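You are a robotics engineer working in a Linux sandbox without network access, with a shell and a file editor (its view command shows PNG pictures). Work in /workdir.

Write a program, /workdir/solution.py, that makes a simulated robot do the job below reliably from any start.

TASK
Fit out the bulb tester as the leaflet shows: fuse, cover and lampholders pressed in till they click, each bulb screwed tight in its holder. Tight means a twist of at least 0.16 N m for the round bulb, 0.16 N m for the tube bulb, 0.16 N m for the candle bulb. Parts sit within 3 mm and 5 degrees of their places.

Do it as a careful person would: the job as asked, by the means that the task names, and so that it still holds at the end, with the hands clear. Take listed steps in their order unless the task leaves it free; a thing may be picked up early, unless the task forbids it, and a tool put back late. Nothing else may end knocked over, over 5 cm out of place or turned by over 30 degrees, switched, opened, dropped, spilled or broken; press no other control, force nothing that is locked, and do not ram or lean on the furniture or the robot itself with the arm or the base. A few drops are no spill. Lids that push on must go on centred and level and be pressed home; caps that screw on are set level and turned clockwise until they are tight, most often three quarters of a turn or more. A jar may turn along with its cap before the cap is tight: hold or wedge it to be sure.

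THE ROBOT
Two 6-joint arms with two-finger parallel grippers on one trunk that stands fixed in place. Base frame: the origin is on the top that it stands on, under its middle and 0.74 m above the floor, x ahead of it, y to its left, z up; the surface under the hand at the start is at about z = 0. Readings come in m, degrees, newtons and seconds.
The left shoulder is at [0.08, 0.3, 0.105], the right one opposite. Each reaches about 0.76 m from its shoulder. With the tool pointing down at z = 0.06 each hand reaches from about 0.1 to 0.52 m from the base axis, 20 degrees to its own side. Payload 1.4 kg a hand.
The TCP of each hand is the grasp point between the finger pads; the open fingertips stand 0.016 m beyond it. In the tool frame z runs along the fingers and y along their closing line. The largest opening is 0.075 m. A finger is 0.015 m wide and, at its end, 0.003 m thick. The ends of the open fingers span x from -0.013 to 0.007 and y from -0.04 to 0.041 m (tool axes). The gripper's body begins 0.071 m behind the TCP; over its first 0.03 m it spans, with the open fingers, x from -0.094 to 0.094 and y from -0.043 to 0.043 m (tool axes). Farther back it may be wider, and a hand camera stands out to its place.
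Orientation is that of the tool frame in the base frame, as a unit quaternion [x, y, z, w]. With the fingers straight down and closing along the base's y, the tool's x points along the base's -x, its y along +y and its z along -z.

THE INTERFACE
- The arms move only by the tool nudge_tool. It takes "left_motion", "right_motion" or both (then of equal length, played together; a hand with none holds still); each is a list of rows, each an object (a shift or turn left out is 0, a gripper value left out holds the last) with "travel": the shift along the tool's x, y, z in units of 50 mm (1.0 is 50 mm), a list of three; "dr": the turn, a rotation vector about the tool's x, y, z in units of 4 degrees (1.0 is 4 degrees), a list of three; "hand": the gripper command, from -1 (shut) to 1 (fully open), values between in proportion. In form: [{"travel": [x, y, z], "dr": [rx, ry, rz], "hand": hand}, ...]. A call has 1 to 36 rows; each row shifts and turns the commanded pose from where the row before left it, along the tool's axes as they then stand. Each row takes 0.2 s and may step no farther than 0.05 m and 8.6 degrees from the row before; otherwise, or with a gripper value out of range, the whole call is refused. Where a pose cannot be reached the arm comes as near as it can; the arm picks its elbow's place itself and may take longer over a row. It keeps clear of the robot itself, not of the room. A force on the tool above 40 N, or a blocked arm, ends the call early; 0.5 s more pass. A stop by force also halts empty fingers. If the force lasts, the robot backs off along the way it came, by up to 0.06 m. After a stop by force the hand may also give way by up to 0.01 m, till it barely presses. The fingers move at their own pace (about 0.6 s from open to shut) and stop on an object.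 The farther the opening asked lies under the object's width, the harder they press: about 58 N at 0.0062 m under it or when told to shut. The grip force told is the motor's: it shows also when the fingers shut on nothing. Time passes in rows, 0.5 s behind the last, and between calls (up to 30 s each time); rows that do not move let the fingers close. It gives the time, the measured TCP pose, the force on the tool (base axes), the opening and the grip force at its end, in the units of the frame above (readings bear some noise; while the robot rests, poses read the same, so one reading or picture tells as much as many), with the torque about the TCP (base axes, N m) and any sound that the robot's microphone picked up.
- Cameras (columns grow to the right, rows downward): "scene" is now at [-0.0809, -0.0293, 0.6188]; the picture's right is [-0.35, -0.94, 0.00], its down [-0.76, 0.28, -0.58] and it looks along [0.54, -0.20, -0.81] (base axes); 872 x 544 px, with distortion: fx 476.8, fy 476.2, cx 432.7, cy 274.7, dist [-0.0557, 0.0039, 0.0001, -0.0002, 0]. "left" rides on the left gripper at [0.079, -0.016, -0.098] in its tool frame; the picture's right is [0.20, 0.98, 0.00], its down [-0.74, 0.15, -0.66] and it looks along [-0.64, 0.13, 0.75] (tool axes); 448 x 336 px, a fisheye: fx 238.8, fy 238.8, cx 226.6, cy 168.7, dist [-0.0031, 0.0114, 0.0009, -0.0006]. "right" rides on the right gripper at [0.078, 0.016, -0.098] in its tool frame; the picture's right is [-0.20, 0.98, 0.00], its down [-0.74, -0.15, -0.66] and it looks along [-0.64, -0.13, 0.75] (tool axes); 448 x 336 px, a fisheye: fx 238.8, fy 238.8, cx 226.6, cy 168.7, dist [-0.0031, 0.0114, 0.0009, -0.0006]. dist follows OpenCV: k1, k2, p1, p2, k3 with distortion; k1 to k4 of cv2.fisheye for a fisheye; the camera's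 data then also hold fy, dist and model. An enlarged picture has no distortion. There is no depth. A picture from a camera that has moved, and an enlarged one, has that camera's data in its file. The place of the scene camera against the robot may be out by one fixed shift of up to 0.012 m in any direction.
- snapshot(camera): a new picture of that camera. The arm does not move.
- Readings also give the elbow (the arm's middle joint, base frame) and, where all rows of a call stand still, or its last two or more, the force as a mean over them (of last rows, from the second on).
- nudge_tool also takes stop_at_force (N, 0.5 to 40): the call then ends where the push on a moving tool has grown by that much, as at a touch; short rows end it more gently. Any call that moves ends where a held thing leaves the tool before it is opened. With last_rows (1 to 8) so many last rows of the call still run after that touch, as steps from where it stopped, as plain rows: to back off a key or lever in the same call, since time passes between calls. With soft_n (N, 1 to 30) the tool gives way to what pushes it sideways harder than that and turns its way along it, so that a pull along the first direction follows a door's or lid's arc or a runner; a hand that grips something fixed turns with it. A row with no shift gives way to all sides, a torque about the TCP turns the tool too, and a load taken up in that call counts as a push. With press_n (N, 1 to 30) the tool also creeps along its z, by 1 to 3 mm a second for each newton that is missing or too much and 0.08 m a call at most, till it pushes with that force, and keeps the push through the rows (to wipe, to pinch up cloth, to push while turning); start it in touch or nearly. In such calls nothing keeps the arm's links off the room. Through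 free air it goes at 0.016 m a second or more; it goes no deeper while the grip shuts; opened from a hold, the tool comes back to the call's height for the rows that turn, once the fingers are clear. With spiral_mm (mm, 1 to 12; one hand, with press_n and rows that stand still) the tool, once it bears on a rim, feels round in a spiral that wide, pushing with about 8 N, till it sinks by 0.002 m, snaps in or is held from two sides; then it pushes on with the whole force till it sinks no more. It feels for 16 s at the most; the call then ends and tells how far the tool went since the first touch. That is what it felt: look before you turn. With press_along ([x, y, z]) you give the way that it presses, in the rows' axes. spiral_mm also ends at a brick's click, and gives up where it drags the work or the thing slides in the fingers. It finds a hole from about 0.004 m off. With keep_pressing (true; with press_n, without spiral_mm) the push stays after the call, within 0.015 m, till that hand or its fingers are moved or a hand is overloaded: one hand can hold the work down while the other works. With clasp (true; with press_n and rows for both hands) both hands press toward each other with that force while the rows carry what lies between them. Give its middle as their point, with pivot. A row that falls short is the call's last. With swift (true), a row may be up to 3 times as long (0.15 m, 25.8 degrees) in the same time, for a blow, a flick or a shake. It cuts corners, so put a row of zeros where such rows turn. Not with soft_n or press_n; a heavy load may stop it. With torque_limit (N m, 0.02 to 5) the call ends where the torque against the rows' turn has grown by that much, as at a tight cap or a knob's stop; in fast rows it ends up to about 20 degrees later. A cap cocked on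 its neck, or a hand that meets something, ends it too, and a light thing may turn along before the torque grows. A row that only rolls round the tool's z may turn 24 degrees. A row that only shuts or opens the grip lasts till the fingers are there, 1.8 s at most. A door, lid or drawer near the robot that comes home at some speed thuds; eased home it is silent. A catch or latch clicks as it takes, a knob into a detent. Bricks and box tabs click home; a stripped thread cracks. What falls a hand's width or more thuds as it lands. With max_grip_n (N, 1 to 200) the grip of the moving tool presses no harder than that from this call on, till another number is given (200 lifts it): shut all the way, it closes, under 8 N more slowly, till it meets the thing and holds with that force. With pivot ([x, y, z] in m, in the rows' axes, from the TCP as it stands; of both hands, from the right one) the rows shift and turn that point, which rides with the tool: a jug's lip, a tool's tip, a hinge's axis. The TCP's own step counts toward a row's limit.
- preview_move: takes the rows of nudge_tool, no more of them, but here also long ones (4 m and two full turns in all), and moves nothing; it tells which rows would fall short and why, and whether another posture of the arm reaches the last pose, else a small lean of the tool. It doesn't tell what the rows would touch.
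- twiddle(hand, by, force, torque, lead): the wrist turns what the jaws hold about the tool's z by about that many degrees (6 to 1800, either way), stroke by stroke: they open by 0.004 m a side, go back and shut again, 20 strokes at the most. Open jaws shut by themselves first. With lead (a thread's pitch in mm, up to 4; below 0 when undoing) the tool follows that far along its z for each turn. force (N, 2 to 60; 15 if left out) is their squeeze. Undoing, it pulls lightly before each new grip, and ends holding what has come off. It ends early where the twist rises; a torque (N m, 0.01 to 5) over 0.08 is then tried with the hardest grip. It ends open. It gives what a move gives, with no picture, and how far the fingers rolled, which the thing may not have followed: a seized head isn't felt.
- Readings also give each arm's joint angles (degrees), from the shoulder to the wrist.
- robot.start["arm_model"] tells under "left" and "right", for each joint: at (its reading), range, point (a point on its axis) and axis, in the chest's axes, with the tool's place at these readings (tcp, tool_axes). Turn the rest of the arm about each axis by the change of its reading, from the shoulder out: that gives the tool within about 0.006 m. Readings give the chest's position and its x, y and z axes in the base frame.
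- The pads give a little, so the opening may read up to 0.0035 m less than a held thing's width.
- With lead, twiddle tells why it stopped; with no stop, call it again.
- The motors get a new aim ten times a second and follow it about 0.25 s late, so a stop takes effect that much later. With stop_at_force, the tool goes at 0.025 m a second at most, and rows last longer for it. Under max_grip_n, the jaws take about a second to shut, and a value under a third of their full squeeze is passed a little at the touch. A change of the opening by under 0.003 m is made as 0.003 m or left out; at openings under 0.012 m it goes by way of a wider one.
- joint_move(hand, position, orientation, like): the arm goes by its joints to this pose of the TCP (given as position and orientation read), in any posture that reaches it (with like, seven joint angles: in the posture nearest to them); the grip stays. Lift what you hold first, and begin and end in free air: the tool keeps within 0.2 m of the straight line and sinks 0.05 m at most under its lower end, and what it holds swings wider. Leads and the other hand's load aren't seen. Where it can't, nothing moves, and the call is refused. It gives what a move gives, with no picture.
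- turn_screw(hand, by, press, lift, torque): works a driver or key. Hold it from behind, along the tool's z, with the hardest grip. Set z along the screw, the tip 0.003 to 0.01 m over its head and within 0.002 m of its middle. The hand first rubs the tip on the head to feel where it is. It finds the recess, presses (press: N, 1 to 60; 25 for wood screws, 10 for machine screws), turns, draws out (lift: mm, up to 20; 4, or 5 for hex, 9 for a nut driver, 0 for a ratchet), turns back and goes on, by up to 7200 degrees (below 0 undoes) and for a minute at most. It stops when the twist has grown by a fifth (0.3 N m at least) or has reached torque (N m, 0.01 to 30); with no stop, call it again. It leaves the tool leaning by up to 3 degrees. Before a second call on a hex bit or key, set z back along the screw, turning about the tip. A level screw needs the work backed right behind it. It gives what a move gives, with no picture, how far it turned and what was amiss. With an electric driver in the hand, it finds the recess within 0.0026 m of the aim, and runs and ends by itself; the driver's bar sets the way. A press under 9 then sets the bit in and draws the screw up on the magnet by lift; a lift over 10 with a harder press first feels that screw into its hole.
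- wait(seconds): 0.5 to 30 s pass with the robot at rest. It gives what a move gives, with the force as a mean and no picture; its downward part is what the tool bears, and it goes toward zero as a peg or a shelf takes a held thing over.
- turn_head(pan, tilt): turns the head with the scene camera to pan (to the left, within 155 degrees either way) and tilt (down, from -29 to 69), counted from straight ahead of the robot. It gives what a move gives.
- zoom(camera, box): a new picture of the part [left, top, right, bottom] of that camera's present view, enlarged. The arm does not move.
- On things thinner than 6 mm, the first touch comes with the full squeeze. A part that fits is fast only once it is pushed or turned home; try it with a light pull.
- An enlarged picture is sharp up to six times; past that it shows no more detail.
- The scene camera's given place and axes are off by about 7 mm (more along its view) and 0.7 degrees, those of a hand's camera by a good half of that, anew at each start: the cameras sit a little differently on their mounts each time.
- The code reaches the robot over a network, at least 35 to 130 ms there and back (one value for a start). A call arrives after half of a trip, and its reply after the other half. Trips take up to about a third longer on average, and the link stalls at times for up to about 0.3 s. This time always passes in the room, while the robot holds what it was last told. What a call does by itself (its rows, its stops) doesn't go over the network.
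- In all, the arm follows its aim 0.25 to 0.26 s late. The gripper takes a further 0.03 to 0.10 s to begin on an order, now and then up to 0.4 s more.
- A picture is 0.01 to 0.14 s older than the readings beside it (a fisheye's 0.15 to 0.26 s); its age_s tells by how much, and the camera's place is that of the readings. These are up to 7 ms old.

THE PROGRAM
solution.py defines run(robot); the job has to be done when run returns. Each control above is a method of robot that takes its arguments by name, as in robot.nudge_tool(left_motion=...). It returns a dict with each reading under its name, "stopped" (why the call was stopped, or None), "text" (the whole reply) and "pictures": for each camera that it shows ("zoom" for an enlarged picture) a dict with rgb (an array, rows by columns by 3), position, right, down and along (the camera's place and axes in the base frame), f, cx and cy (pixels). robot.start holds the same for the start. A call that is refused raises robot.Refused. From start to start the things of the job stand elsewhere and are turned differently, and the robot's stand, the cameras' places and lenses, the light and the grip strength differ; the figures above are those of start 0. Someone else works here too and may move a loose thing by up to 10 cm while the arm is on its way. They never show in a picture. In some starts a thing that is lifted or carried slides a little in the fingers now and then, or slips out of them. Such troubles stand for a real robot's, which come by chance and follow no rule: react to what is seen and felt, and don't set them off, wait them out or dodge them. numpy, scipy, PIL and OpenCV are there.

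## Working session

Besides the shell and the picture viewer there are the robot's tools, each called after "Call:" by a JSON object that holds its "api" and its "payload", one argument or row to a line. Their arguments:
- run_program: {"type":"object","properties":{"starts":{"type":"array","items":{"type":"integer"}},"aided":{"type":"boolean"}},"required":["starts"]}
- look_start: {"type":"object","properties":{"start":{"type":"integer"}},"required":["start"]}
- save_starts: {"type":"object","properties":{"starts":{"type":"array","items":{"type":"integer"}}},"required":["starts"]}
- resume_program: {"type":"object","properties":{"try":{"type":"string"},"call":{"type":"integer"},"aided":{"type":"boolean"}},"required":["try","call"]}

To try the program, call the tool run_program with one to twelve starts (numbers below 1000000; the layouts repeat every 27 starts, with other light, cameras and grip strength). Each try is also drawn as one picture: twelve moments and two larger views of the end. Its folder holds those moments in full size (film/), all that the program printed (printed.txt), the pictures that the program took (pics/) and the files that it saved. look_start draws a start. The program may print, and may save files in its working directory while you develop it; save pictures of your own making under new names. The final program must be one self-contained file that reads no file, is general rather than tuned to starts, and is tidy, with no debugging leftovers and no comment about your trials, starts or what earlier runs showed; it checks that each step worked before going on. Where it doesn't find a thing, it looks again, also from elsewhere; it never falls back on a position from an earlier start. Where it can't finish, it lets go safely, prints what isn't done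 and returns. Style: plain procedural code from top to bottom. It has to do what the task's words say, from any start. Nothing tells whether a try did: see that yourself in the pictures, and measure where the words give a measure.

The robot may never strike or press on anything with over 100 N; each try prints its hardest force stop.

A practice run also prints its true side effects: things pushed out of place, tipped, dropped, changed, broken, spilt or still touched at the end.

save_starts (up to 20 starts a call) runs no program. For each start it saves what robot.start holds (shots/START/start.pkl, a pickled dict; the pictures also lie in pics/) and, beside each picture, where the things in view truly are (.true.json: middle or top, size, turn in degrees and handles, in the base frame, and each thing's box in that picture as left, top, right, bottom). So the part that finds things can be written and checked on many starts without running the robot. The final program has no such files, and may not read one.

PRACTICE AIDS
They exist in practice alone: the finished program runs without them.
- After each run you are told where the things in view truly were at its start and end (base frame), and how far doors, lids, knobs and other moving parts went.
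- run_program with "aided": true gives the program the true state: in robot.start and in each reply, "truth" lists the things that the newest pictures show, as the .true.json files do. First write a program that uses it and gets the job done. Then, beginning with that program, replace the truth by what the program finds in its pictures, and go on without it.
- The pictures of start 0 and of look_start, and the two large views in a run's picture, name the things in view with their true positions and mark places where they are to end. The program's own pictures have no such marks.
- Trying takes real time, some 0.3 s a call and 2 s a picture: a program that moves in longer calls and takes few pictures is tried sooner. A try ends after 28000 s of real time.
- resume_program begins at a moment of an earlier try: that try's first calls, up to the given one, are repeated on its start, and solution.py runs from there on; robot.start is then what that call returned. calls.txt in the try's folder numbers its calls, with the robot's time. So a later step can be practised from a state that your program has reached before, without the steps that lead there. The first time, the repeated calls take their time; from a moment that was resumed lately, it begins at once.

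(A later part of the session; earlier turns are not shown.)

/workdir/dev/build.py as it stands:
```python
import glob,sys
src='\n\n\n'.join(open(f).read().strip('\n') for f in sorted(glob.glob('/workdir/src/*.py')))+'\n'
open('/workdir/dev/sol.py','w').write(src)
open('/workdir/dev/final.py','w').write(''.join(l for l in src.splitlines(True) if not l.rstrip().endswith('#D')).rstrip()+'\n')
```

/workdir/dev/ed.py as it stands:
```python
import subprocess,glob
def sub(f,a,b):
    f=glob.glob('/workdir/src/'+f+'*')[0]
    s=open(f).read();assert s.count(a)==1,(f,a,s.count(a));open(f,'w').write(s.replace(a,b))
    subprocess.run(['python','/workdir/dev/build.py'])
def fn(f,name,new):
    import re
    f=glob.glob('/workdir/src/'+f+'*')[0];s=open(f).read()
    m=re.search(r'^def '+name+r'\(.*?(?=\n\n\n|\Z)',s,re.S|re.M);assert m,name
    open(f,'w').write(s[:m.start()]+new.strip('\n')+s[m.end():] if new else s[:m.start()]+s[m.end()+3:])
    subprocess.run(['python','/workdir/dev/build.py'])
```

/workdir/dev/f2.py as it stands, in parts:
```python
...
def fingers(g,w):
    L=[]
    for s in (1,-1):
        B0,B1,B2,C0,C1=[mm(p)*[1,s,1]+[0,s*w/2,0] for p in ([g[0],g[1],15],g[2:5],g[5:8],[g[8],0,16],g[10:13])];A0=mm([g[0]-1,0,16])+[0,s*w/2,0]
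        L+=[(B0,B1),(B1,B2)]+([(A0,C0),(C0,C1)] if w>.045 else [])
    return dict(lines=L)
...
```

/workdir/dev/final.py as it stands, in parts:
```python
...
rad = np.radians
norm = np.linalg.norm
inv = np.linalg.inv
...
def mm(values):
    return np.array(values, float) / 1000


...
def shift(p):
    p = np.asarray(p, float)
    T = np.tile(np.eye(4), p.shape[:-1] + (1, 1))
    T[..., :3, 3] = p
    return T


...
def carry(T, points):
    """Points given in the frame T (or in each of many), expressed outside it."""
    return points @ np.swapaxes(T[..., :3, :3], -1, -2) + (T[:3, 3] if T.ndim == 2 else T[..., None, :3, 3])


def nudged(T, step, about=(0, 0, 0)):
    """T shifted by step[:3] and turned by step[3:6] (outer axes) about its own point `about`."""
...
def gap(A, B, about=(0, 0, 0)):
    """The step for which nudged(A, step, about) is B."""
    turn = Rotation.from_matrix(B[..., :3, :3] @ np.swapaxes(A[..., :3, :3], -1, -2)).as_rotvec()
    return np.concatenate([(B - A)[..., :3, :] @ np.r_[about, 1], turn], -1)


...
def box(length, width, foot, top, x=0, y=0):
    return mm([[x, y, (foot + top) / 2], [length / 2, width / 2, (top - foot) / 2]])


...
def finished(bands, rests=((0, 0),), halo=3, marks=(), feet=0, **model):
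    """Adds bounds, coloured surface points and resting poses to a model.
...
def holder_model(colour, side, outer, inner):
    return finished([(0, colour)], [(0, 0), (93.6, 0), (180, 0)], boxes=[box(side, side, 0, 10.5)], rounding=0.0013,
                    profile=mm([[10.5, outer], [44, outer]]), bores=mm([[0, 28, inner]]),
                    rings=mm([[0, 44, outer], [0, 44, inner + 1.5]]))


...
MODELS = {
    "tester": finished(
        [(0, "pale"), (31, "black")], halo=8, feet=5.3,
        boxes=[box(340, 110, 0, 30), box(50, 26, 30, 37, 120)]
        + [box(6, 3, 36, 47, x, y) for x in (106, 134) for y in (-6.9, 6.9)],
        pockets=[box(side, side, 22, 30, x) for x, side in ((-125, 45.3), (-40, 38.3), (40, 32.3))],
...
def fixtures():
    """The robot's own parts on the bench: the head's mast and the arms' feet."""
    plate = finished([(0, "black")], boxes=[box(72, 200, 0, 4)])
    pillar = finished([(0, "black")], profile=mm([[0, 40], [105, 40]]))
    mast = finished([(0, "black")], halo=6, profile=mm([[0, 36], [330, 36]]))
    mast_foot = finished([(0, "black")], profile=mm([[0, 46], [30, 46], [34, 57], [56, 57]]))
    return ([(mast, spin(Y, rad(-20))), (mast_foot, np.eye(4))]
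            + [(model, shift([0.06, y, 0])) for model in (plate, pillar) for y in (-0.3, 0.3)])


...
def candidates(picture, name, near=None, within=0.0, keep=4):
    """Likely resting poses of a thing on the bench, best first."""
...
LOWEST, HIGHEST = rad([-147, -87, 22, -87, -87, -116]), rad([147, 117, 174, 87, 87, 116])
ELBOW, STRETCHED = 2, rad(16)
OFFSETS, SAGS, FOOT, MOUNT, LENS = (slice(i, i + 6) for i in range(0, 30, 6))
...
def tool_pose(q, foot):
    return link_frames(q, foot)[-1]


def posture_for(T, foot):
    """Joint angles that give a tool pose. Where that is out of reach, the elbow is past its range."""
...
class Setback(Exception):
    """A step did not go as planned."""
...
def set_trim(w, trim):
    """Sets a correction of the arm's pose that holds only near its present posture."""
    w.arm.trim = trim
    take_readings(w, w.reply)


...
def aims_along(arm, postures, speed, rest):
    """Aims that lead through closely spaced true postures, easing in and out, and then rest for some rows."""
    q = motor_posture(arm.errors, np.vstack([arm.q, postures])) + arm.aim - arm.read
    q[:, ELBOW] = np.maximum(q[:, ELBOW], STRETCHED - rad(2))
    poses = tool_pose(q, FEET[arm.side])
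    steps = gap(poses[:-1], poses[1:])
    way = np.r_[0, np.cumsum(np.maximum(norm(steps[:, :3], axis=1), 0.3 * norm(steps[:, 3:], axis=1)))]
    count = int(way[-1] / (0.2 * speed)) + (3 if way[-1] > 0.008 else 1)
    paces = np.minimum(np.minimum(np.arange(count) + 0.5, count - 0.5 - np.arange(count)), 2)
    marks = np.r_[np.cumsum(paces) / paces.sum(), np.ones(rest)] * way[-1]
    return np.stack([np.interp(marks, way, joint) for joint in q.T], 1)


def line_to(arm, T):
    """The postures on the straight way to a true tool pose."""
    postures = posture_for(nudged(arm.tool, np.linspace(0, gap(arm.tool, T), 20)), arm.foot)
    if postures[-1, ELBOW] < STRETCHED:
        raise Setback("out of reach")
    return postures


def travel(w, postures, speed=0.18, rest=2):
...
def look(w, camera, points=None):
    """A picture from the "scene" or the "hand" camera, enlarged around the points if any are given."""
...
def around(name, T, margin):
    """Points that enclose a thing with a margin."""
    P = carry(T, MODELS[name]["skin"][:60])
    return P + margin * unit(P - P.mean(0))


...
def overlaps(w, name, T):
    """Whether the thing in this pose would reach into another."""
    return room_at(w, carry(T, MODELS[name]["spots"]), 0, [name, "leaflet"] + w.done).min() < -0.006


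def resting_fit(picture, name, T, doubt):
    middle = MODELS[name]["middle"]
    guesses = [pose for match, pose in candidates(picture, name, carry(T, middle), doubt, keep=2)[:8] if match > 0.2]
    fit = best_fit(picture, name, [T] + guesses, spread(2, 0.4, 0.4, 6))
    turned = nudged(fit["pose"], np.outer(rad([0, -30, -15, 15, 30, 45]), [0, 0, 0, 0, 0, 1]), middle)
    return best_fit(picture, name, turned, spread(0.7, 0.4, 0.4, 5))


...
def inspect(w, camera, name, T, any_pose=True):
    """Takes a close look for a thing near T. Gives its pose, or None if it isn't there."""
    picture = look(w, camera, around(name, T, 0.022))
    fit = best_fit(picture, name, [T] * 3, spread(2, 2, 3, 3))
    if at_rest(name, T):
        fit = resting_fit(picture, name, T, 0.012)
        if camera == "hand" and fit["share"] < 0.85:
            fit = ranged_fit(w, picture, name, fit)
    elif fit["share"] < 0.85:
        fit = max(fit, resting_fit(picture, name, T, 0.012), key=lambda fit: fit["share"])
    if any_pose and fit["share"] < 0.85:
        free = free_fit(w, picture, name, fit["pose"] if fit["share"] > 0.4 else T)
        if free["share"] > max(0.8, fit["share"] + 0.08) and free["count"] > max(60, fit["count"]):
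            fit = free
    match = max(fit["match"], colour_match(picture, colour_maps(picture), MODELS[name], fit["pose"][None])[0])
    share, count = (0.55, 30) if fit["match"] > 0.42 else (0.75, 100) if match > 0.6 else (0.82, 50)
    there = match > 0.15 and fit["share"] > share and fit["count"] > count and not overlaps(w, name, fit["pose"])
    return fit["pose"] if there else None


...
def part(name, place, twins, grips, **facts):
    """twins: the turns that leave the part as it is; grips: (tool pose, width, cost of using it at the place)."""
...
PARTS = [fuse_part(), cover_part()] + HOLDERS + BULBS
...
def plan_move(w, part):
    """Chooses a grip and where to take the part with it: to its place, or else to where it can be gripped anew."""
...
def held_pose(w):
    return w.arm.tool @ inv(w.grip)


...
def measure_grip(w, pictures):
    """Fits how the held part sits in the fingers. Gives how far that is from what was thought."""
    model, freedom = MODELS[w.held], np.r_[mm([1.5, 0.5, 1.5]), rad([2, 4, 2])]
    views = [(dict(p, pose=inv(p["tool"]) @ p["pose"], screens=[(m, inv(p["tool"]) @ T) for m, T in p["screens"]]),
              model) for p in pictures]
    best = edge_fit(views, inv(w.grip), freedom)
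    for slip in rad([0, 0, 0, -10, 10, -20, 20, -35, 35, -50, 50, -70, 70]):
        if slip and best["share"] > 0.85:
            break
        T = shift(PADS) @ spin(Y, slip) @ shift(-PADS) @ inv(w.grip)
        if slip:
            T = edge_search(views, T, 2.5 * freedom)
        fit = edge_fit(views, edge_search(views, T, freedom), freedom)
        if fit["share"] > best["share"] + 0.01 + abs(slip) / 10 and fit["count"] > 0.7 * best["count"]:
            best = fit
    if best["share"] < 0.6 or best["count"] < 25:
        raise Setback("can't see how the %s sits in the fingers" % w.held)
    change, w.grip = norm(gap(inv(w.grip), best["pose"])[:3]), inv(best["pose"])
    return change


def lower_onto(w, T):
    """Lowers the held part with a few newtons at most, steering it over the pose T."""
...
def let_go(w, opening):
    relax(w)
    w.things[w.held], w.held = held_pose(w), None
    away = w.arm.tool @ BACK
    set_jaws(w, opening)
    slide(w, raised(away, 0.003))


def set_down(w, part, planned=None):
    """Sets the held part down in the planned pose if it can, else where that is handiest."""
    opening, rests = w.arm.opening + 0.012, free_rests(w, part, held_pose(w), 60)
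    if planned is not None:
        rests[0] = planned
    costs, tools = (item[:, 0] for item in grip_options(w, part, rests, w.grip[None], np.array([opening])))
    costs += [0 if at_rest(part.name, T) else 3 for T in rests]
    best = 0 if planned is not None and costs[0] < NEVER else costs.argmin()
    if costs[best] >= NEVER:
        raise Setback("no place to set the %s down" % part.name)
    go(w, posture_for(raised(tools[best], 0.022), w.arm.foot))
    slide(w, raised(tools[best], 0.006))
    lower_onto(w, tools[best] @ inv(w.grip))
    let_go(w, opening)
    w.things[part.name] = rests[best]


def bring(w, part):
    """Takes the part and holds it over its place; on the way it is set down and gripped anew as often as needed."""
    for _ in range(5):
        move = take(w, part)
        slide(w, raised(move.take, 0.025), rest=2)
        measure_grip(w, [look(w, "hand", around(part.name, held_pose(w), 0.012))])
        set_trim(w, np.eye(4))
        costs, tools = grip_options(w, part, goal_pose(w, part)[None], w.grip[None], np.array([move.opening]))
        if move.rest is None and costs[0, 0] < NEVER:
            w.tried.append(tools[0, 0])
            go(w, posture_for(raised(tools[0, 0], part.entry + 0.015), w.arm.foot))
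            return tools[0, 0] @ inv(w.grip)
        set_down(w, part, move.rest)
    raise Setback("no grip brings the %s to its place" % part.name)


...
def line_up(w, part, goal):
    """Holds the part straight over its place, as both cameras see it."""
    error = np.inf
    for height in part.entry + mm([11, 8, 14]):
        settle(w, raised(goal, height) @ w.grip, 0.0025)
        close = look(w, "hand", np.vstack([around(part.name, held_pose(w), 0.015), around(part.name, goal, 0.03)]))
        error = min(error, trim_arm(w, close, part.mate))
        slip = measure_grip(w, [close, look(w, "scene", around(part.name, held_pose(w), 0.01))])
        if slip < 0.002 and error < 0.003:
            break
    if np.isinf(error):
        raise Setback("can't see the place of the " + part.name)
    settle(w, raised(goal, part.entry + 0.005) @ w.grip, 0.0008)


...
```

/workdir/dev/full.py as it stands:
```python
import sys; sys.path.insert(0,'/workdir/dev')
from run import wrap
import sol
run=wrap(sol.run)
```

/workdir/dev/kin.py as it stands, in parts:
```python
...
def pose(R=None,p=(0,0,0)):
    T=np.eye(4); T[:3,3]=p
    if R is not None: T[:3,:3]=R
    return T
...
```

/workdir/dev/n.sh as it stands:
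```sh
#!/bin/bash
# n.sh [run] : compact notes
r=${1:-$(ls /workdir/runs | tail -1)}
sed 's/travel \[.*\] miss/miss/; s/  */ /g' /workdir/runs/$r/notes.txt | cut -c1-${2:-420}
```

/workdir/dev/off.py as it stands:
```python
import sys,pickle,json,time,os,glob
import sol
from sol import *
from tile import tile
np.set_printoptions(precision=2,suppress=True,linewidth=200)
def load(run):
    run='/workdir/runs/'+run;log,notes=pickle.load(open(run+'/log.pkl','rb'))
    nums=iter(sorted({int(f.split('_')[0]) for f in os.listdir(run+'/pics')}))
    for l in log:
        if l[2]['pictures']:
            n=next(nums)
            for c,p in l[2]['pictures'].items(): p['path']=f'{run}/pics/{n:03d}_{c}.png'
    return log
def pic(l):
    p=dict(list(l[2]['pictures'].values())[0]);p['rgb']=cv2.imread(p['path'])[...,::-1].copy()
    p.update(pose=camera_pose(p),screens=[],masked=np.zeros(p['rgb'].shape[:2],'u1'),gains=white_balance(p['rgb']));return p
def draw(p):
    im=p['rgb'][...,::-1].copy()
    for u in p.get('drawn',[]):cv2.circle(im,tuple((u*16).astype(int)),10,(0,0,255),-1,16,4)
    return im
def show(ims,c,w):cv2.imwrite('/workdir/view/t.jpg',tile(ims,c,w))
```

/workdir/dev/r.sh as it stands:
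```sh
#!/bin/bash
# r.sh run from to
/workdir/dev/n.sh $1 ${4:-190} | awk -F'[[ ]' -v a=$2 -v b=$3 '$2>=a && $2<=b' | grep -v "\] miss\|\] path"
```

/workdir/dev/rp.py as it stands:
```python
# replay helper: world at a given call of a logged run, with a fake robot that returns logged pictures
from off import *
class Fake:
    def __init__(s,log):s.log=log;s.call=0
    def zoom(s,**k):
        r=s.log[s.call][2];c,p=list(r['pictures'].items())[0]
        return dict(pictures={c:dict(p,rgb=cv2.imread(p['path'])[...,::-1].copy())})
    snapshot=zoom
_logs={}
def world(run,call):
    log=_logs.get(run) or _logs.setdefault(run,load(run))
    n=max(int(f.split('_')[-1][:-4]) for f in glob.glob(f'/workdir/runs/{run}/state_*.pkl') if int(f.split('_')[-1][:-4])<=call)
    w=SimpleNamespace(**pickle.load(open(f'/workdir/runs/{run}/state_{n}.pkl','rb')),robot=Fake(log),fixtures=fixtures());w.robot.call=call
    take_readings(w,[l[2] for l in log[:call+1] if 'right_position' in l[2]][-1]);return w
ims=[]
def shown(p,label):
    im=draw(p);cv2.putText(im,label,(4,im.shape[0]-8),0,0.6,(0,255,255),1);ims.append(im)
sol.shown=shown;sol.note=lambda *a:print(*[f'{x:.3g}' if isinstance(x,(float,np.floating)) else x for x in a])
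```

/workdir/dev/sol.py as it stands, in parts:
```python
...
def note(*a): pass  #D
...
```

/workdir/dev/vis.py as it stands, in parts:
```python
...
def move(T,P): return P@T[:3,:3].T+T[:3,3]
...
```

```bash
cd /workdir/dev; python - <<'E'
from ed import *
sub('g','''    """Fits how the held part sits in the fingers. Gives how far that is from what was thought."""''',
'''    """Fits how the held part sits in the fingers. Gives how far it has slid, or infinity if it can't be made out."""''')
sub('g','''        raise Setback("can't see how the %s sits in the fingers" % w.held)
''','''        note("HELD PART NOT SEEN")  #D
        return np.inf
''')
sub('g','''        measure_grip(w, [look(w, "hand", around(part.name, held_pose(w), 0.012))])
        set_trim(w, np.eye(4))
''','''        if np.isinf(measure_grip(w, [look(w, "hand", around(part.name, held_pose(w), 0.012))])):
            leave_at(w, move.take @ inv(w.grip), move.opening)
            continue
        set_trim(w, np.eye(4))
''')
sub('g','''    lower_onto(w, tools[best] @ inv(w.grip))
    let_go(w, opening)
    w.things[part.name] = rests[best]
''','''    leave_at(w, tools[best] @ inv(w.grip), opening)
''')
sub('g','''def set_down(w, part, planned=None):''','''def leave_at(w, T, opening):
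    name = w.held
    lower_onto(w, T)
    let_go(w, opening)
    w.things[name] = T


def set_down(w, part, planned=None):''')
sub('g','''    if np.isinf(error):
        raise Setback("can't see the place of the " + part.name)
''','''    if np.isinf(error + slip):
        raise Setback("can't see the %s over its place" % part.name)
''')
E
./r.sh 034_start82 296 392 150 | grep -v "lower\|vs truth\|overview\|jaws" | head -60
```

```text
[296 538s r952] INJECT black lampholder [206.22 87.39 112.88]
[299 542s r955] SETBACK fit_part the black lampholder slipped out of the fingers
[301 545s r956] SAVED 301
[304 554s r979] FREE FIT 0.172 40 0.265 43 [ 372.82 -151.24 58.26] -0.443
[304 554s r979] inspect scene black lampholder 0.09 0.09 0.172 40 18.4 False
[308 562s r1011] FREE FIT 0.519 120 0.521 85 [258.33 138.63 23.96] -0.0279
[308 562s r1011] inspect scene black lampholder 0.607 0.627 0.519 120 26.7 False
[312 573s r1025] FREE FIT 0.324 33 0.333 52 [248.55 136.15 32.64] 0.74
[312 573s r1025] inspect scene black lampholder 0.49 0.502 0.324 33 9.93 False
[313 573s r1039] FREE FIT 0.163 29 0.38 57 [ 414.71 -359.29 22.01] -0.346
[313 573s r1039] inspect scene black lampholder 0.473 0.473 0.163 29 4.36 False
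[317 586s r1058] FREE FIT 0.422 98 0.466 108 [259.72 138.31 22.48] -0.112
[317 586s r1058] inspect scene black lampholder 0.592 0.592 0.422 98 43.2 False
[323 605s r1089] FREE FIT 0.24 35 0.466 76 [ 374.11 -359.76 22.5 ] -0.188
[323 605s r1089] inspect hand black lampholder 0.681 0.681 0.24 35 8.78 False
[324 605s r1099] FREE FIT 0.272 44 0.576 106 [ 319.81 -376.25 30.53] 0.6
[324 605s r1099] inspect hand black lampholder 0.663 0.663 0.272 44 14.7 False
[325 605s r1113] FREE FIT 0.255 41 0.414 67 [ 303.97 -377.77 20.44] -0.236
[325 605s r1113] inspect hand black lampholder 0.636 0.636 0.255 41 14 False
[326 605s r1131] FREE FIT 0.245 35 0.404 55 [ 362.17 -360.61 19.12] -0.157
[326 605s r1131] inspect hand black lampholder 0.686 0.686 0.245 35 10.7 False
[327 605s r1148] FREE FIT 0.23 40 0.567 59 [ 484.17 -465.86 25.5 ] -0.612
[327 605s r1148] inspect hand black lampholder 0.216 0.216 0.23 40 13.3 False
[330 634s r1164] FREE FIT 0.336 51 0.515 52 [ 157.86 -384.15 24.71] -0.968
[330 634s r1164] inspect hand black lampholder 0.682 0.682 0.336 51 8.06 False
[331 634s r1170] FREE FIT 0.415 98 0.478 65 [ 148.92 -427.27 25.85] -0.935
[331 634s r1170] inspect hand black lampholder 0.614 0.614 0.415 98 38.2 False
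[332 634s r1179] FREE FIT 0.361 52 0.448 52 [ 382.43 -503.82 25.02] -0.601
[332 634s r1179] inspect hand black lampholder 0.219 0.219 0.361 52 16.4 False
[333 634s r1192] FREE FIT 0.354 81 0.524 43 [ 158.74 -381.04 26.29] -0.927
[333 634s r1192] inspect hand black lampholder 0.62 0.62 0.354 81 26.6 False
[336 655s r1206] FREE FIT 0.37 34 0.573 51 [ 190.01 -464.19 26.72] -0.879
[336 655s r1206] inspect hand black lampholder 0.507 0.507 0.37 34 12.6 False
[337 655s r1213] FREE FIT 0.299 44 0.259 42 [ 325.39 -613.58 26.04] -0.712
[337 655s r1213] inspect hand black lampholder 0.544 0.544 0.299 44 10.4 False
[338 655s r1223] FREE FIT 0.315 29 0.676 73 [ 231.93 -549.48 28.86] 0.323
[338 655s r1223] inspect hand black lampholder 0.251 0.251 0.315 29 6.94 False
[339 655s r1230] FREE FIT 0.229 25 0.618 76 [ 263.07 -573.78 30.35] 0.322
[339 655s r1230] inspect hand black lampholder 0.298 0.298 0.229 25 8.39 False
[342 672s r1245] FREE FIT 0.273 63 0.674 157 [ 655.38 -509.33 22.17] -0.427
[342 672s r1245] inspect hand black lampholder 0.562 0.562 0.273 63 14.8 False
[343 672s r1251] FREE FIT 0.494 39 0.581 61 [ 407.64 -368.47 26.37] -0.726
[343 672s r1251] inspect hand black lampholder 0.575 0.575 0.494 39 13.1 False
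[344 672s r1257] FREE FIT 0.373 63 0.854 70 [ 598.13 -446.8 25.78] -0.695
[344 672s r1257] inspect hand black lampholder 0.621 0.621 0.854 70 24.2 False
[344 672s r1258] awkward black lampholder 1.29 [0.82] 37.1 at [ 0.53 -9.69 18.57] y up -0.0243
[344 672s r1260] plan black lampholder stop 21 cost 4.51 0.359 0.146 tilts [30.03 30.03] [-1. -1.]
[348 693s r1272] FREE FIT 0.0358 16 0.185 31 [ 606.08 -485.36 25.12] -0.0118
[348 693s r1272] inspect hand black lampholder 0 0 0.0358 16 0.962 False
[348 693s r1272] SETBACK fit_part the black lampholder is not where it was
[350 699s r1275] SAVED 350
[352 706s r1297] FREE FIT 0.19 44 0.287 47 [ 350.59 -129.26 58.48] -0.445
[352 706s r1297] inspect scene black lampholder 0.09 0.09 0.19 44 20.4 False
[356 714s r1338] FREE FIT 0.511 117 0.466 76 [257.67 138.41 24.81] -0.0196
[356 714s r1338] inspect scene black lampholder 0.581 0.62 0.511 117 21.6 False
[360 724s r1361] FREE FIT 0.43 49 0.538 63 [256.4 137.46 24.96] -0.0336
[360 724s r1361] inspect scene black lampholder 0.475 0.475 0.43 49 20.8 False
[361 724s r1376] FREE FIT 0.176 28 0.286 44 [ 394.55 -349.01 20.89] -0.328
[361 724s r1376] inspect scene black lampholder 0.505 0.505 0.176 28 7.55 False
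[365 736s r1395] FREE FIT 0.453 105 0.526 122 [259.37 138.29 23. ] -0.115
```

```bash
cd /workdir/dev; ls ../runs/034_start82/fit | grep "^308"; OMP_NUM_THREADS=1 python - <<'E'
from rp import *
log=load('034_start82');name='black lampholder'
print([t for t in log[308][2]['truth'] if t['name']==name])
w=world('034_start82',308);T0=shift([.258,.138,0])@MODELS[name]['rests'][1]
p=look(w,'scene',around(name,T0,.02));f=resting_fit(p,name,T0,.02);print(f['share'],f['count'])
raw=p['rgb'][...,::-1].copy()
show([raw,np.clip(raw*3.,0,255).astype('u1'),ims[-1]],3,530)
E
./r.sh 034_start82 366 392 150 | grep -v "lower\|vs truth\|overview\|jaws\|FREE" | tail -12
```

```text
308_164_black.jpg
308_165_black.jpg
308_166_black.jpg
308_167_black.jpg
308_168_black.jpg
308_169_black.jpg
[{'name': 'black lampholder', 'centre': [0.284, 0.141, 0.017], 'size': [0.037, 0.037, 0.044], 'yaw': 127.0, 'tilt': 96, 'foot_top_z': [-0.004, 0.038]}]
0.3619631901840491 59
[372 754s r1416] inspect hand black lampholder 0.64 0.81 0.868 145 44.5 False
[372 754s r1427] plan black lampholder stop 38 cost 8.76 3.08 1.59 tilts [24.6 25.81] [-1. -1.]
[377 770s r1439] inspect hand black lampholder 0.276 0.591 0.978 135 58.6 False
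[377 770s r1439] hand sees black lampholder [1.03 0.84 0.82] [-0.98 1.2 0.99]
[386 784s r1449] SETBACK fit_part out of reach
```

View /workdir/view/t.jpg

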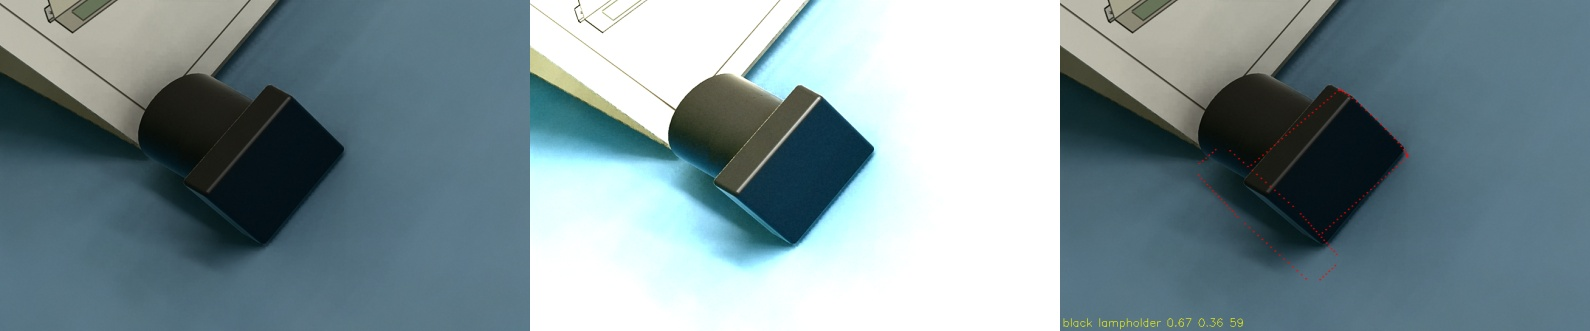

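```bash
cd /workdir/dev; python - <<'E'
from ed import *
fn('a','holder_model','''def holder_model(colour, side, outer, inner):
    lying = 90 + np.degrees((side / 2 - outer) / 35)
    return finished([(0, colour)], [(0, 0), (lying, 0), (180, 0)], boxes=[box(side, side, 0, 10.5)], rounding=0.0013,
                    profile=mm([[10.5, outer], [44, outer]]), bores=mm([[0, 28, inner]]),
                    rings=mm([[0, 44, outer], [0, 44, inner + 1.5]]))
''')
E
OMP_NUM_THREADS=1 python - <<'E'
from rp import *
for run,call,z,name in (('034_start82',306,308,'black lampholder'),('034_start82',315,317,'black lampholder'),('034_start88',311,313,'brown lampholder')):
    w=world(run,call);p=look(w,'scene');w.robot.call=z;w.things.pop(name,None)
    c=candidates(p,name,keep=3);print([(round(float(s),2),carry(T,MODELS[name]['middle'])*1000) for s,T in c[:3]])
    print(inspect(w,'scene',name,c[0][1]))
E
./n.sh 034_start82 200 | awk -F'[[ ]' '$2>=377 && $2<=389'; grep "^\[38[456] .*travel" ../runs/034_start82/notes.txt
```

```text
[(0.69, array([261.52, 138.87,  17.  ])), (0.68, array([272.36, 143.79,  17.  ])), (0.66, array([259.71, 143.9 ,  17.  ]))]
FREE FIT 0.368 60 0.576 136 [263.49 141.39  24.04] -0.53
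inspect scene black lampholder 0.656 0.656 0.368 60 17.9 False
None
[(0.69, array([261.59, 134.18,  17.  ])), (0.69, array([274.2 , 141.36,  17.  ])), (0.65, array([259.98, 141.61,  22.  ]))]
FREE FIT 0.459 106 0.474 111 [257.83 132.26  23.09] -0.122
inspect scene black lampholder 0.622 0.622 0.459 106 42.1 False
None
[(0.27, array([66.03, 10.32, 14.61])), (0.24, array([73.59,  0.46, 14.61])), (0.23, array([85.36, -0.76, 22.  ]))]
inspect scene brown lampholder 0.295 0.727 1 53 24.1 True
None
[377 770s r1439] inspect hand black lampholder 0.276 0.591 0.978 135 58.6 False
[377 770s r1439] hand sees black lampholder [1.03 0.84 0.82] [-0.98 1.2 0.99]
[378 773s r1441] miss [-2.45 0.71 -2.9 ] [-0.25 0.26 0.3 ]
[379 774s r1442] miss [-0.44 1.36 5.45] [ 0.82 -0.32 -0.03]
[380 776s r1442] miss [-0.18 0.86 -0.32] [ 0.05 -0.01 0.01]
[381 777s r1443] miss [ 2.27 -1.79 -3.82] [-0.39 0.17 -0.1 ]
[382 778s r1444] miss [-0.57 -0.95 0.23] [-0.04 0.08 0.14]
[383 780s r1445] miss [ 2.51 0.46 -1.63] [ 0.19 -0.09 -0.07]
[384 781s r1446] miss [ 2.14 0.58 -1.46] [ 0.07 -0.3 -0.31]
[385 782s r1447] miss [ 1.35 0.48 -1.17] [ 0.13 -0.42 -0.4 ]
[386 784s r1449] jaws 28.4 44.6 None
[386 784s r1449] SETBACK fit_part out of reach
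[388 786s r1452] miss [-0.21 0. 1.53] [-0.09 -0.03 -0.07]
[388 786s r1453] path [ 5. 26. 43. 50. 50. 50. 50. 50. 50. 50. 50. 50. 34.] 4.68
[389 790s r1459] miss [-2.67 -5.14 -8.76] [ 0.35 0.33 -0.15]
[384 781s r1446] travel [68.55 62.82 32.51 75.51 20.12 25.59] miss [ 2.14  0.58 -1.46] [ 0.07 -0.3  -0.31]
[385 782s r1447] travel [68.45 63.23 31.78 75.87 20.01 25.39] miss [ 1.35  0.48 -1.17] [ 0.13 -0.42 -0.4 ]
```

```bash
cd /workdir/dev; python - <<'E'
from ed import *
fn('d','line_to','''def line_to(arm, T):
    """The postures on the straight way to a true tool pose. The elbow always stays a little bent."""
    postures = posture_for(nudged(arm.tool, np.linspace(0, gap(arm.tool, T), 20)), arm.foot)
    postures += np.outer(np.maximum(STRETCHED - postures[:, ELBOW], 0), [0, -0.5, 1, -0.5, 0, 0])
    if norm(gap(tool_pose(postures[-1], arm.foot), T)[:3]) > 0.004:
        raise Setback("out of reach")
    return postures
''')
sub('c','ELBOW, STRETCHED = 2, rad(16)','ELBOW, STRETCHED = 2, rad(18)')
sub('d','STRETCHED - rad(2))','STRETCHED - rad(4))')
sub('a','[[0, 46], [30, 46], [34, 57], [56, 57]]','[[0, 38], [30, 38], [36, 57], [56, 57]]')
E
OMP_NUM_THREADS=1 python - <<'E' 2>&1 | tail -12
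from rp import *
for run,call,z,name in (('034_start88',311,313,'brown lampholder'),):
    w=world(run,call);p=look(w,'scene');w.robot.call=z;w.things.pop(name,None)
    c=candidates(p,name,keep=3);print([(round(float(s),2),carry(T,MODELS[name]['middle'])*1000) for s,T in c[:3]])
    T=inspect(w,'scene',name,c[0][1]);w.things[name]=T;w.tried=[]
    print(plan_move(w,PARTS[4]).width)
E
```

```text
[(0.26, array([66.41, 10.69, 14.61])), (0.25, array([66.48,  3.05, 22.  ])), (0.23, array([73.77,  0.49, 14.61]))]
inspect scene brown lampholder 0.296 0.731 1 62 25.9 False
Traceback (most recent call last):
  File "<stdin>", line 6, in <module>
  File "/workdir/dev/sol.py", line 1441, in plan_move
    poses = np.array([w.things[part.name], goal_pose(w, part)])
ValueError: setting an array element with a sequence. The requested array has an inhomogeneous shape after 1 dimensions. The detected shape was (2,) + inhomogeneous part.
```

```bash
cd /workdir/dev; python - <<'E'
from ed import *
sub('e','''    share, count = (0.55, 30) if fit["match"] > 0.42 else (0.75, 100) if match > 0.6 else (0.82, 50)
    there = match > 0.15 and fit["share"] > share and fit["count"] > count and not overlaps(w, name, fit["pose"])
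    return fit["pose"] if there else None
''','''    proofs = [(fit["match"] > 0.42, 0.55, 30), (match > 0.6, 0.75, 100), (match > 0.15, 0.82, 50)]
    there = any(coloured and fit["share"] > share and fit["count"] > count for coloured, share, count in proofs)
    return fit["pose"] if there and not overlaps(w, name, fit["pose"]) else None
''')
E
OMP_NUM_THREADS=1 python - <<'E' 2>&1 | tail -6
from rp import *
for run,call,z,name in (('034_start88',311,313,'brown lampholder'),):
    w=world(run,call);p=look(w,'scene');w.robot.call=z;w.things.pop(name,None)
    c=candidates(p,name,keep=3)
    T=inspect(w,'scene',name,c[0][1]);w.things[name]=T;w.tried=[]
    try:print(plan_move(w,PARTS[4]).width)
    except Setback as e:print(e)
w=world('034_start96',364);p=look(w,'scene');c=candidates(p,name,keep=3);print([(round(float(s),2),carry(T,MODELS[name]['middle'])*1000) for s,T in c[:3]])
w.things[name]=c[0][1];w.tried=[];print(plan_move(w,PARTS[4]).width)
E
```

```text
plan brown lampholder stop 11 cost 5.09 0.952 0.253 tilts [18.87 18.87] [1. 1.]
0.044417720288038254
[(0.51, array([554.33,  58.22,  14.61])), (0.51, array([554.74,  57.98,  14.61])), (0.45, array([543.46,  58.47,  14.61]))]
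awkward brown lampholder 1.08 [0.69] 44.3 at [-7.05 -6.48 21.94] y up 0.047
plan brown lampholder stop 5 cost 5.7 0.228 0.167 tilts [34.05 34.05] [-1. -1.]
0.04431857168674469
```

```bash
cd /workdir; awk 'length>120' dev/final.py; cp dev/full.py solution.py
```

```text
(no output)
```

Call:
{"api": "run_program", "payload": {
  "starts": [127,113,109,117,120,130,128,134,122,111,114,123],
  "aided": true
}}

```text
start 127: the program ran to its end; ended at 996 s after 525 calls; force stops 0; side effects: none; picture: runs/035_start127/film.png
truly, at the start (base frame, m): white lampholder middle [0.205, -0.335, 0.022], turned 46.0 degrees; round bulb middle [0.378, -0.281, 0.04], turned -81.0 degrees; black lampholder middle [0.139, 0.19, 0.022], turned -84.0 degrees; tube bulb middle [0.562, -0.26, 0.014], turned 32.0 degrees; brown lampholder middle [0.179, -0.177, 0.015], turned 132.0 degrees; candle bulb middle [0.424, -0.341, 0.017], turned -110.0 degrees; cartridge fuse middle [0.701, -0.311, 0.005], turned -140.0 degrees; fuse cover middle [0.044, -0.079, 0.014], turned 40.0 degrees; bulb block middle [0.509, -0.467, 0.012], turned -45.0 degrees; fuse cradle middle [0.668, -0.349, 0.012], turned -7.0 degrees; leaflet middle [0.577, -0.028, 0.133], turned -35.0 degrees
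truly, at the end (base frame, m): white lampholder middle [0.293, -0.095, 0.05], turned 134.0 degrees; round bulb middle [0.293, -0.095, 0.095], turned 135.0 degrees; black lampholder middle [0.353, -0.156, 0.05], turned -136.0 degrees; tube bulb middle [0.353, -0.156, 0.101], turned 58.0 degrees; brown lampholder middle [0.41, -0.212, 0.05], turned -137.0 degrees; candle bulb middle [0.41, -0.212, 0.104], turned 57.0 degrees; fuse cover middle [0.467, -0.269, 0.05], turned -45.0 degrees
The tester is fitted out.

start 113: the program ran to its end; ended at 1098 s after 563 calls; force stops 0; side effects: none; picture: runs/035_start113/film.png
truly, at the start (base frame, m): white lampholder middle [0.122, -0.101, 0.022], turned -129.0 degrees; round bulb middle [0.401, -0.508, 0.02], turned -151.0 degrees; black lampholder middle [0.436, 0.02, 0.022], turned 36.0 degrees; tube bulb middle [0.384, -0.398, 0.014], turned -84.0 degrees; brown lampholder middle [0.472, 0.172, 0.015], turned 106.0 degrees; candle bulb middle [0.076, -0.542, 0.017], turned -172.0 degrees; cartridge fuse middle [0.218, -0.609, 0.005], turned 161.0 degrees; fuse cover middle [0.331, 0.22, 0.014], turned -143.0 degrees; fuse cradle middle [0.32, -0.48, 0.012], turned -90.0 degrees; leaflet middle [0.651, -0.276, 0.133], turned -73.0 degrees; bulb block middle [0.23, -0.49, 0.012], turned -90.0 degrees
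truly, at the end (base frame, m): white lampholder middle [0.34, -0.075, 0.05], turned 179.0 degrees; round bulb middle [0.339, -0.075, 0.095], turned 29.0 degrees; black lampholder middle [0.34, -0.16, 0.05], turned 88.0 degrees; tube bulb middle [0.34, -0.16, 0.101], turned 59.0 degrees; brown lampholder middle [0.34, -0.24, 0.05], turned 178.0 degrees; candle bulb middle [0.34, -0.239, 0.105], turned -16.0 degrees; fuse cover middle [0.34, -0.32, 0.05], turned 89.0 degrees
Setback: the white lampholder is not where it was
The tester is fitted out.

start 109: the program ran to its end; ended at 899 s after 464 calls; force stops 0; side effects: none; picture: runs/035_start109/film.png
truly, at the start (base frame, m): white lampholder middle [0.17, 0.028, 0.022], turned -130.0 degrees; round bulb middle [0.372, -0.554, 0.019], turned -106.0 degrees; black lampholder middle [0.18, 0.107, 0.022], turned 114.0 degrees; tube bulb middle [0.536, -0.475, 0.052], turned 88.0 degrees; brown lampholder middle [0.189, -0.055, 0.015], turned -93.0 degrees; candle bulb middle [0.332, -0.419, 0.017], turned 106.0 degrees; cartridge fuse middle [0.267, -0.307, 0.005], turned 133.0 degrees; fuse cover middle [0.211, -0.222, 0.014], turned 107.0 degrees; leaflet middle [0.507, 0.065, 0.133], turned -51.0 degrees; bulb block middle [0.492, -0.428, 0.012], turned -43.0 degrees; fuse cradle middle [0.566, -0.396, 0.012], turned -45.0 degrees
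truly, at the end (base frame, m): white lampholder middle [0.293, -0.095, 0.05], turned -136.0 degrees; round bulb middle [0.293, -0.096, 0.095], turned 58.0 degrees; black lampholder middle [0.353, -0.156, 0.05], turned -47.0 degrees; tube bulb middle [0.353, -0.155, 0.101], turned -36.0 degrees; brown lampholder middle [0.41, -0.212, 0.05], turned 133.0 degrees; candle bulb middle [0.41, -0.212, 0.104], turned 57.0 degrees; fuse cover middle [0.467, -0.269, 0.05], turned -45.0 degrees
The tester is fitted out.

start 117: the program ran to its end; ended at 1011 s after 532 calls; force stops 0; side effects: none; picture: runs/035_start117/film.png
truly, at the start (base frame, m): white lampholder middle [0.17, -0.234, 0.022], turned -133.0 degrees; round bulb middle [0.221, -0.759, 0.019], turned -97.0 degrees; black lampholder middle [0.206, -0.102, 0.022], turned 50.0 degrees; tube bulb middle [0.162, -0.36, 0.014], turned -148.0 degrees; brown lampholder middle [0.365, 0.169, 0.015], turned -46.0 degrees; candle bulb middle [0.247, -0.22, 0.017], turned -111.0 degrees; cartridge fuse middle [0.356, -0.497, 0.005], turned 8.0 degrees; fuse cover middle [0.486, -0.148, 0.014], turned -8.0 degrees; leaflet middle [0.528, -0.406, 0.133], turned -90.0 degrees; fuse cradle middle [0.375, -0.537, 0.012], turned -67.0 degrees; bulb block middle [0.23, -0.59, 0.012], turned -90.0 degrees
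truly, at the end (base frame, m): white lampholder middle [0.34, -0.175, 0.051], turned -91.0 degrees; round bulb middle [0.34, -0.175, 0.096], turned -60.0 degrees; black lampholder middle [0.34, -0.26, 0.05], turned -2.0 degrees; tube bulb middle [0.34, -0.26, 0.101], turned 42.0 degrees; brown lampholder middle [0.34, -0.34, 0.05], turned 178.0 degrees; candle bulb middle [0.339, -0.34, 0.105], turned -1.0 degrees; fuse cover middle [0.34, -0.42, 0.05], turned -90.0 degrees
Setback: the black lampholder is not where it was
The tester is fitted out.

start 120: the program ran to its end; ended at 1012 s after 525 calls; force stops 0; side effects: none; picture: runs/035_start120/film.png
truly, at the start (base frame, m): white lampholder middle [0.233, -0.331, 0.022], turned 29.0 degrees; round bulb middle [0.471, -0.212, 0.019], turned -82.0 degrees; black lampholder middle [0.241, -0.241, 0.022], turned -5.0 degrees; tube bulb middle [0.398, -0.288, 0.014], turned -70.0 degrees; brown lampholder middle [0.067, -0.145, 0.015], turned -18.0 degrees; candle bulb middle [0.585, -0.286, 0.017], turned -100.0 degrees; cartridge fuse middle [0.681, -0.137, 0.005], turned -99.0 degrees; leaflet middle [0.402, 0.154, 0.133], turned 13.0 degrees; bulb block middle [0.64, -0.22, 0.012], turned 0.0 degrees; fuse cradle middle [0.63, -0.13, 0.012], turned 0.0 degrees
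truly, at the end (base frame, m): white lampholder middle [0.225, -0.11, 0.05], turned 89.0 degrees; round bulb middle [0.224, -0.11, 0.095], turned 74.0 degrees; black lampholder middle [0.31, -0.11, 0.051], turned -1.0 degrees; tube bulb middle [0.309, -0.11, 0.101], turned 88.0 degrees; brown lampholder middle [0.39, -0.11, 0.05], turned -92.0 degrees; candle bulb middle [0.39, -0.109, 0.105], turned 102.0 degrees; fuse cover middle [0.47, -0.11, 0.05], turned 180.0 degrees
The tester is fitted out.

start 130: the program ran to its end; ended at 1228 s after 689 calls; force stops 0; side effects: none; picture: runs/035_start130/film.png
truly, at the start (base frame, m): white lampholder middle [0.165, -0.256, 0.022], turned 78.0 degrees; round bulb middle [0.302, -0.502, 0.019], turned -73.0 degrees; black lampholder middle [0.157, -0.164, 0.022], turned 118.0 degrees; tube bulb middle [0.327, -0.368, 0.014], turned -42.0 degrees; brown lampholder middle [0.119, 0.05, 0.015], turned -160.0 degrees; candle bulb middle [0.682, -0.264, 0.017], turned 47.0 degrees; fuse cover middle [0.075, -0.089, 0.014], turned 95.0 degrees; fuse cradle middle [0.558, -0.389, 0.012], turned -53.0 degrees; bulb block middle [0.509, -0.467, 0.012], turned -45.0 degrees; leaflet middle [0.54, 0.069, 0.133], turned -55.0 degrees
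truly, at the end (base frame, m): white lampholder middle [0.293, -0.095, 0.05], turned 44.0 degrees; round bulb middle [0.293, -0.095, 0.095], turned 56.0 degrees; black lampholder middle [0.354, -0.155, 0.05], turned 134.0 degrees; tube bulb middle [0.353, -0.155, 0.101], turned 73.0 degrees; brown lampholder middle [0.41, -0.212, 0.05], turned 43.0 degrees; candle bulb middle [0.41, -0.21, 0.105], turned 22.0 degrees; fuse cover middle [0.467, -0.269, 0.05], turned -44.0 degrees
Setback: the fuse cover is not where it was
Setback: something is in the hand's way
Setback: something is in the hand's way
Setback: something is in the hand's way
The tester is fitted out.

start 128: the program ran to its end; ended at 982 s after 504 calls; force stops 0; side effects: none; picture: runs/035_start128/film.png
truly, at the start (base frame, m): white lampholder middle [0.179, -0.226, 0.022], turned 100.0 degrees; round bulb middle [0.613, -0.164, 0.019], turned 115.0 degrees; black lampholder middle [0.043, -0.097, 0.022], turned 122.0 degrees; tube bulb middle [0.313, -0.316, 0.014], turned -41.0 degrees; brown lampholder middle [0.154, 0.134, 0.015], turned -125.0 degrees; candle bulb middle [0.247, -0.194, 0.017], turned -165.0 degrees; cartridge fuse middle [0.499, -0.477, 0.005], turned -46.0 degrees; fuse cover middle [0.12, 0.042, 0.014], turned -149.0 degrees; bulb block middle [0.474, -0.361, 0.012], turned -45.0 degrees; fuse cradle middle [0.53, -0.29, 0.012], turned -45.0 degrees; leaflet middle [0.514, 0.136, 0.133], turned -60.0 degrees
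truly, at the end (base frame, m): white lampholder middle [0.258, 0.011, 0.05], turned 134.0 degrees; round bulb middle [0.257, 0.01, 0.095], turned 13.0 degrees; black lampholder middle [0.318, -0.049, 0.05], turned 133.0 degrees; tube bulb middle [0.318, -0.049, 0.101], turned 58.0 degrees; brown lampholder middle [0.375, -0.106, 0.05], turned -137.0 degrees; candle bulb middle [0.374, -0.105, 0.105], turned 64.0 degrees; fuse cover middle [0.431, -0.163, 0.05], turned 135.0 degrees
The tester is fitted out.

start 134: the program ran to its end; ended at 1020 s after 536 calls; force stops 0; side effects: none; picture: runs/035_start134/film.png
truly, at the start (base frame, m): white lampholder middle [0.245, -0.153, 0.022], turned -149.0 degrees; round bulb middle [0.676, -0.291, 0.019], turned -55.0 degrees; black lampholder middle [0.172, 0.056, 0.022], turned -5.0 degrees; tube bulb middle [0.52, -0.552, 0.014], turned -82.0 degrees; brown lampholder middle [0.427, -0.294, 0.015], turned -103.0 degrees; candle bulb middle [0.712, -0.47, 0.017], turned -5.0 degrees; cartridge fuse middle [0.606, -0.251, 0.005], turned 45.0 degrees; fuse cover middle [0.299, -0.258, 0.014], turned -37.0 degrees; bulb block middle [0.544, -0.431, 0.012], turned -45.0 degrees; fuse cradle middle [0.601, -0.361, 0.012], turned -45.0 degrees; leaflet middle [0.575, 0.122, 0.133], turned -48.0 degrees
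truly, at the end (base frame, m): white lampholder middle [0.329, -0.06, 0.05], turned -136.0 degrees; round bulb middle [0.328, -0.061, 0.095], turned 29.0 degrees; black lampholder middle [0.389, -0.12, 0.05], turned -47.0 degrees; tube bulb middle [0.389, -0.12, 0.101], turned -2.0 degrees; brown lampholder middle [0.445, -0.177, 0.05], turned -137.0 degrees; candle bulb middle [0.445, -0.176, 0.105], turned -3.0 degrees; cartridge fuse middle [0.502, -0.233, 0.052], turned 136.0 degrees; fuse cover middle [0.502, -0.233, 0.05], turned -45.0 degrees
The tester is fitted out.

start 122: the program ran to its end; ended at 979 s after 503 calls; force stops 0; side effects: none; picture: runs/035_start122/film.png
truly, at the start (base frame, m): white lampholder middle [0.189, 0.027, 0.022], turned -15.0 degrees; round bulb middle [0.412, -0.361, 0.019], turned 4.0 degrees; black lampholder middle [0.153, -0.218, 0.022], turned -76.0 degrees; tube bulb middle [0.295, -0.512, 0.014], turned -112.0 degrees; brown lampholder middle [0.176, -0.148, 0.015], turned -63.0 degrees; candle bulb middle [0.428, -0.628, 0.017], turned 52.0 degrees; cartridge fuse middle [0.545, -0.368, 0.005], turned -118.0 degrees; fuse cover middle [0.313, -0.351, 0.014], turned 27.0 degrees; bulb block middle [0.509, -0.467, 0.012], turned -45.0 degrees; fuse cradle middle [0.593, -0.385, 0.012], turned -59.0 degrees; leaflet middle [0.636, -0.1, 0.133], turned -29.0 degrees
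truly, at the end (base frame, m): white lampholder middle [0.293, -0.095, 0.05], turned -46.0 degrees; round bulb middle [0.293, -0.096, 0.095], turned 29.0 degrees; black lampholder middle [0.354, -0.156, 0.05], turned -137.0 degrees; tube bulb middle [0.354, -0.155, 0.101], turned 27.0 degrees; brown lampholder middle [0.41, -0.212, 0.05], turned -137.0 degrees; candle bulb middle [0.409, -0.211, 0.105], turned 29.0 degrees; fuse cover middle [0.467, -0.269, 0.05], turned -45.0 degrees
Setback: the black lampholder is not where it was
The tester is fitted out.

start 111: the program ran to its end; ended at 1038 s after 533 calls; force stops 0; side effects: none; picture: runs/035_start111/film.png
truly, at the start (base frame, m): white lampholder middle [0.163, -0.132, 0.022], turned -95.0 degrees; round bulb middle [0.414, -0.422, 0.019], turned -96.0 degrees; black lampholder middle [0.217, 0.153, 0.022], turned -98.0 degrees; tube bulb middle [0.636, -0.525, 0.014], turned 6.0 degrees; brown lampholder middle [0.271, -0.216, 0.015], turned 3.0 degrees; candle bulb middle [0.349, -0.309, 0.017], turned -53.0 degrees; cartridge fuse middle [0.344, -0.186, 0.005], turned 85.0 degrees; fuse cover middle [0.122, -0.011, 0.014], turned 35.0 degrees; bulb block middle [0.509, -0.396, 0.012], turned -45.0 degrees; fuse cradle middle [0.566, -0.325, 0.012], turned -45.0 degrees; leaflet middle [0.547, -0.031, 0.133], turned -43.0 degrees
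truly, at the end (base frame, m): white lampholder middle [0.293, -0.025, 0.051], turned -46.0 degrees; round bulb middle [0.293, -0.025, 0.096], turned -35.0 degrees; black lampholder middle [0.353, -0.085, 0.05], turned -136.0 degrees; tube bulb middle [0.353, -0.085, 0.101], turned 75.0 degrees; brown lampholder middle [0.41, -0.141, 0.05], turned -137.0 degrees; candle bulb middle [0.41, -0.141, 0.105], turned 26.0 degrees; fuse cover middle [0.467, -0.198, 0.05], turned -45.0 degrees
The tester is fitted out.

start 114: the program ran to its end; ended at 986 s after 511 calls; force stops 0; side effects: none; picture: runs/035_start114/film.png
truly, at the start (base frame, m): white lampholder middle [0.21, -0.184, 0.022], turned 138.0 degrees; round bulb middle [0.405, -0.55, 0.019], turned -106.0 degrees; black lampholder middle [0.149, -0.084, 0.022], turned -10.0 degrees; tube bulb middle [0.686, -0.541, 0.014], turned 21.0 degrees; brown lampholder middle [0.1, 0.049, 0.015], turned 142.0 degrees; candle bulb middle [0.261, -0.311, 0.017], turned -42.0 degrees; cartridge fuse middle [0.354, -0.283, 0.005], turned -73.0 degrees; fuse cover middle [0.199, -0.016, 0.014], turned 9.0 degrees; fuse cradle middle [0.566, -0.396, 0.012], turned -45.0 degrees; bulb block middle [0.509, -0.467, 0.012], turned -45.0 degrees; leaflet middle [0.467, 0.079, 0.133], turned -41.0 degrees
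truly, at the end (base frame, m): white lampholder middle [0.293, -0.096, 0.05], turned 134.0 degrees; round bulb middle [0.293, -0.096, 0.096], turned 88.0 degrees; black lampholder middle [0.353, -0.156, 0.05], turned -46.0 degrees; tube bulb middle [0.353, -0.156, 0.101], turned 29.0 degrees; brown lampholder middle [0.41, -0.212, 0.05], turned -137.0 degrees; candle bulb middle [0.409, -0.212, 0.105], turned 53.0 degrees; fuse cover middle [0.467, -0.269, 0.05], turned -45.0 degrees
The tester is fitted out.

start 123: the program ran to its end; ended at 1019 s after 526 calls; force stops 0; side effects: none; picture: runs/035_start123/film.png
truly, at the start (base frame, m): white lampholder middle [0.297, -0.2, 0.022], turned -56.0 degrees; round bulb middle [0.765, -0.378, 0.019], turned -127.0 degrees; black lampholder middle [0.205, -0.031, 0.022], turned -102.0 degrees; tube bulb middle [0.371, -0.276, 0.014], turned 82.0 degrees; brown lampholder middle [0.476, 0.02, 0.015], turned -50.0 degrees; candle bulb middle [0.246, -0.283, 0.017], turned 171.0 degrees; fuse cover middle [0.133, -0.113, 0.014], turned -131.0 degrees; bulb block middle [0.544, -0.431, 0.012], turned -45.0 degrees; fuse cradle middle [0.601, -0.361, 0.012], turned -45.0 degrees; leaflet middle [0.698, 0.056, 0.133], turned -48.0 degrees
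truly, at the end (base frame, m): white lampholder middle [0.329, -0.06, 0.05], turned -46.0 degrees; round bulb middle [0.329, -0.06, 0.095], turned 59.0 degrees; black lampholder middle [0.389, -0.12, 0.05], turned -136.0 degrees; tube bulb middle [0.388, -0.12, 0.101], turned 43.0 degrees; brown lampholder middle [0.445, -0.177, 0.05], turned 43.0 degrees; candle bulb middle [0.444, -0.177, 0.105], turned 53.0 degrees; fuse cover middle [0.502, -0.233, 0.05], turned 135.0 degrees
The tester is fitted out.
```

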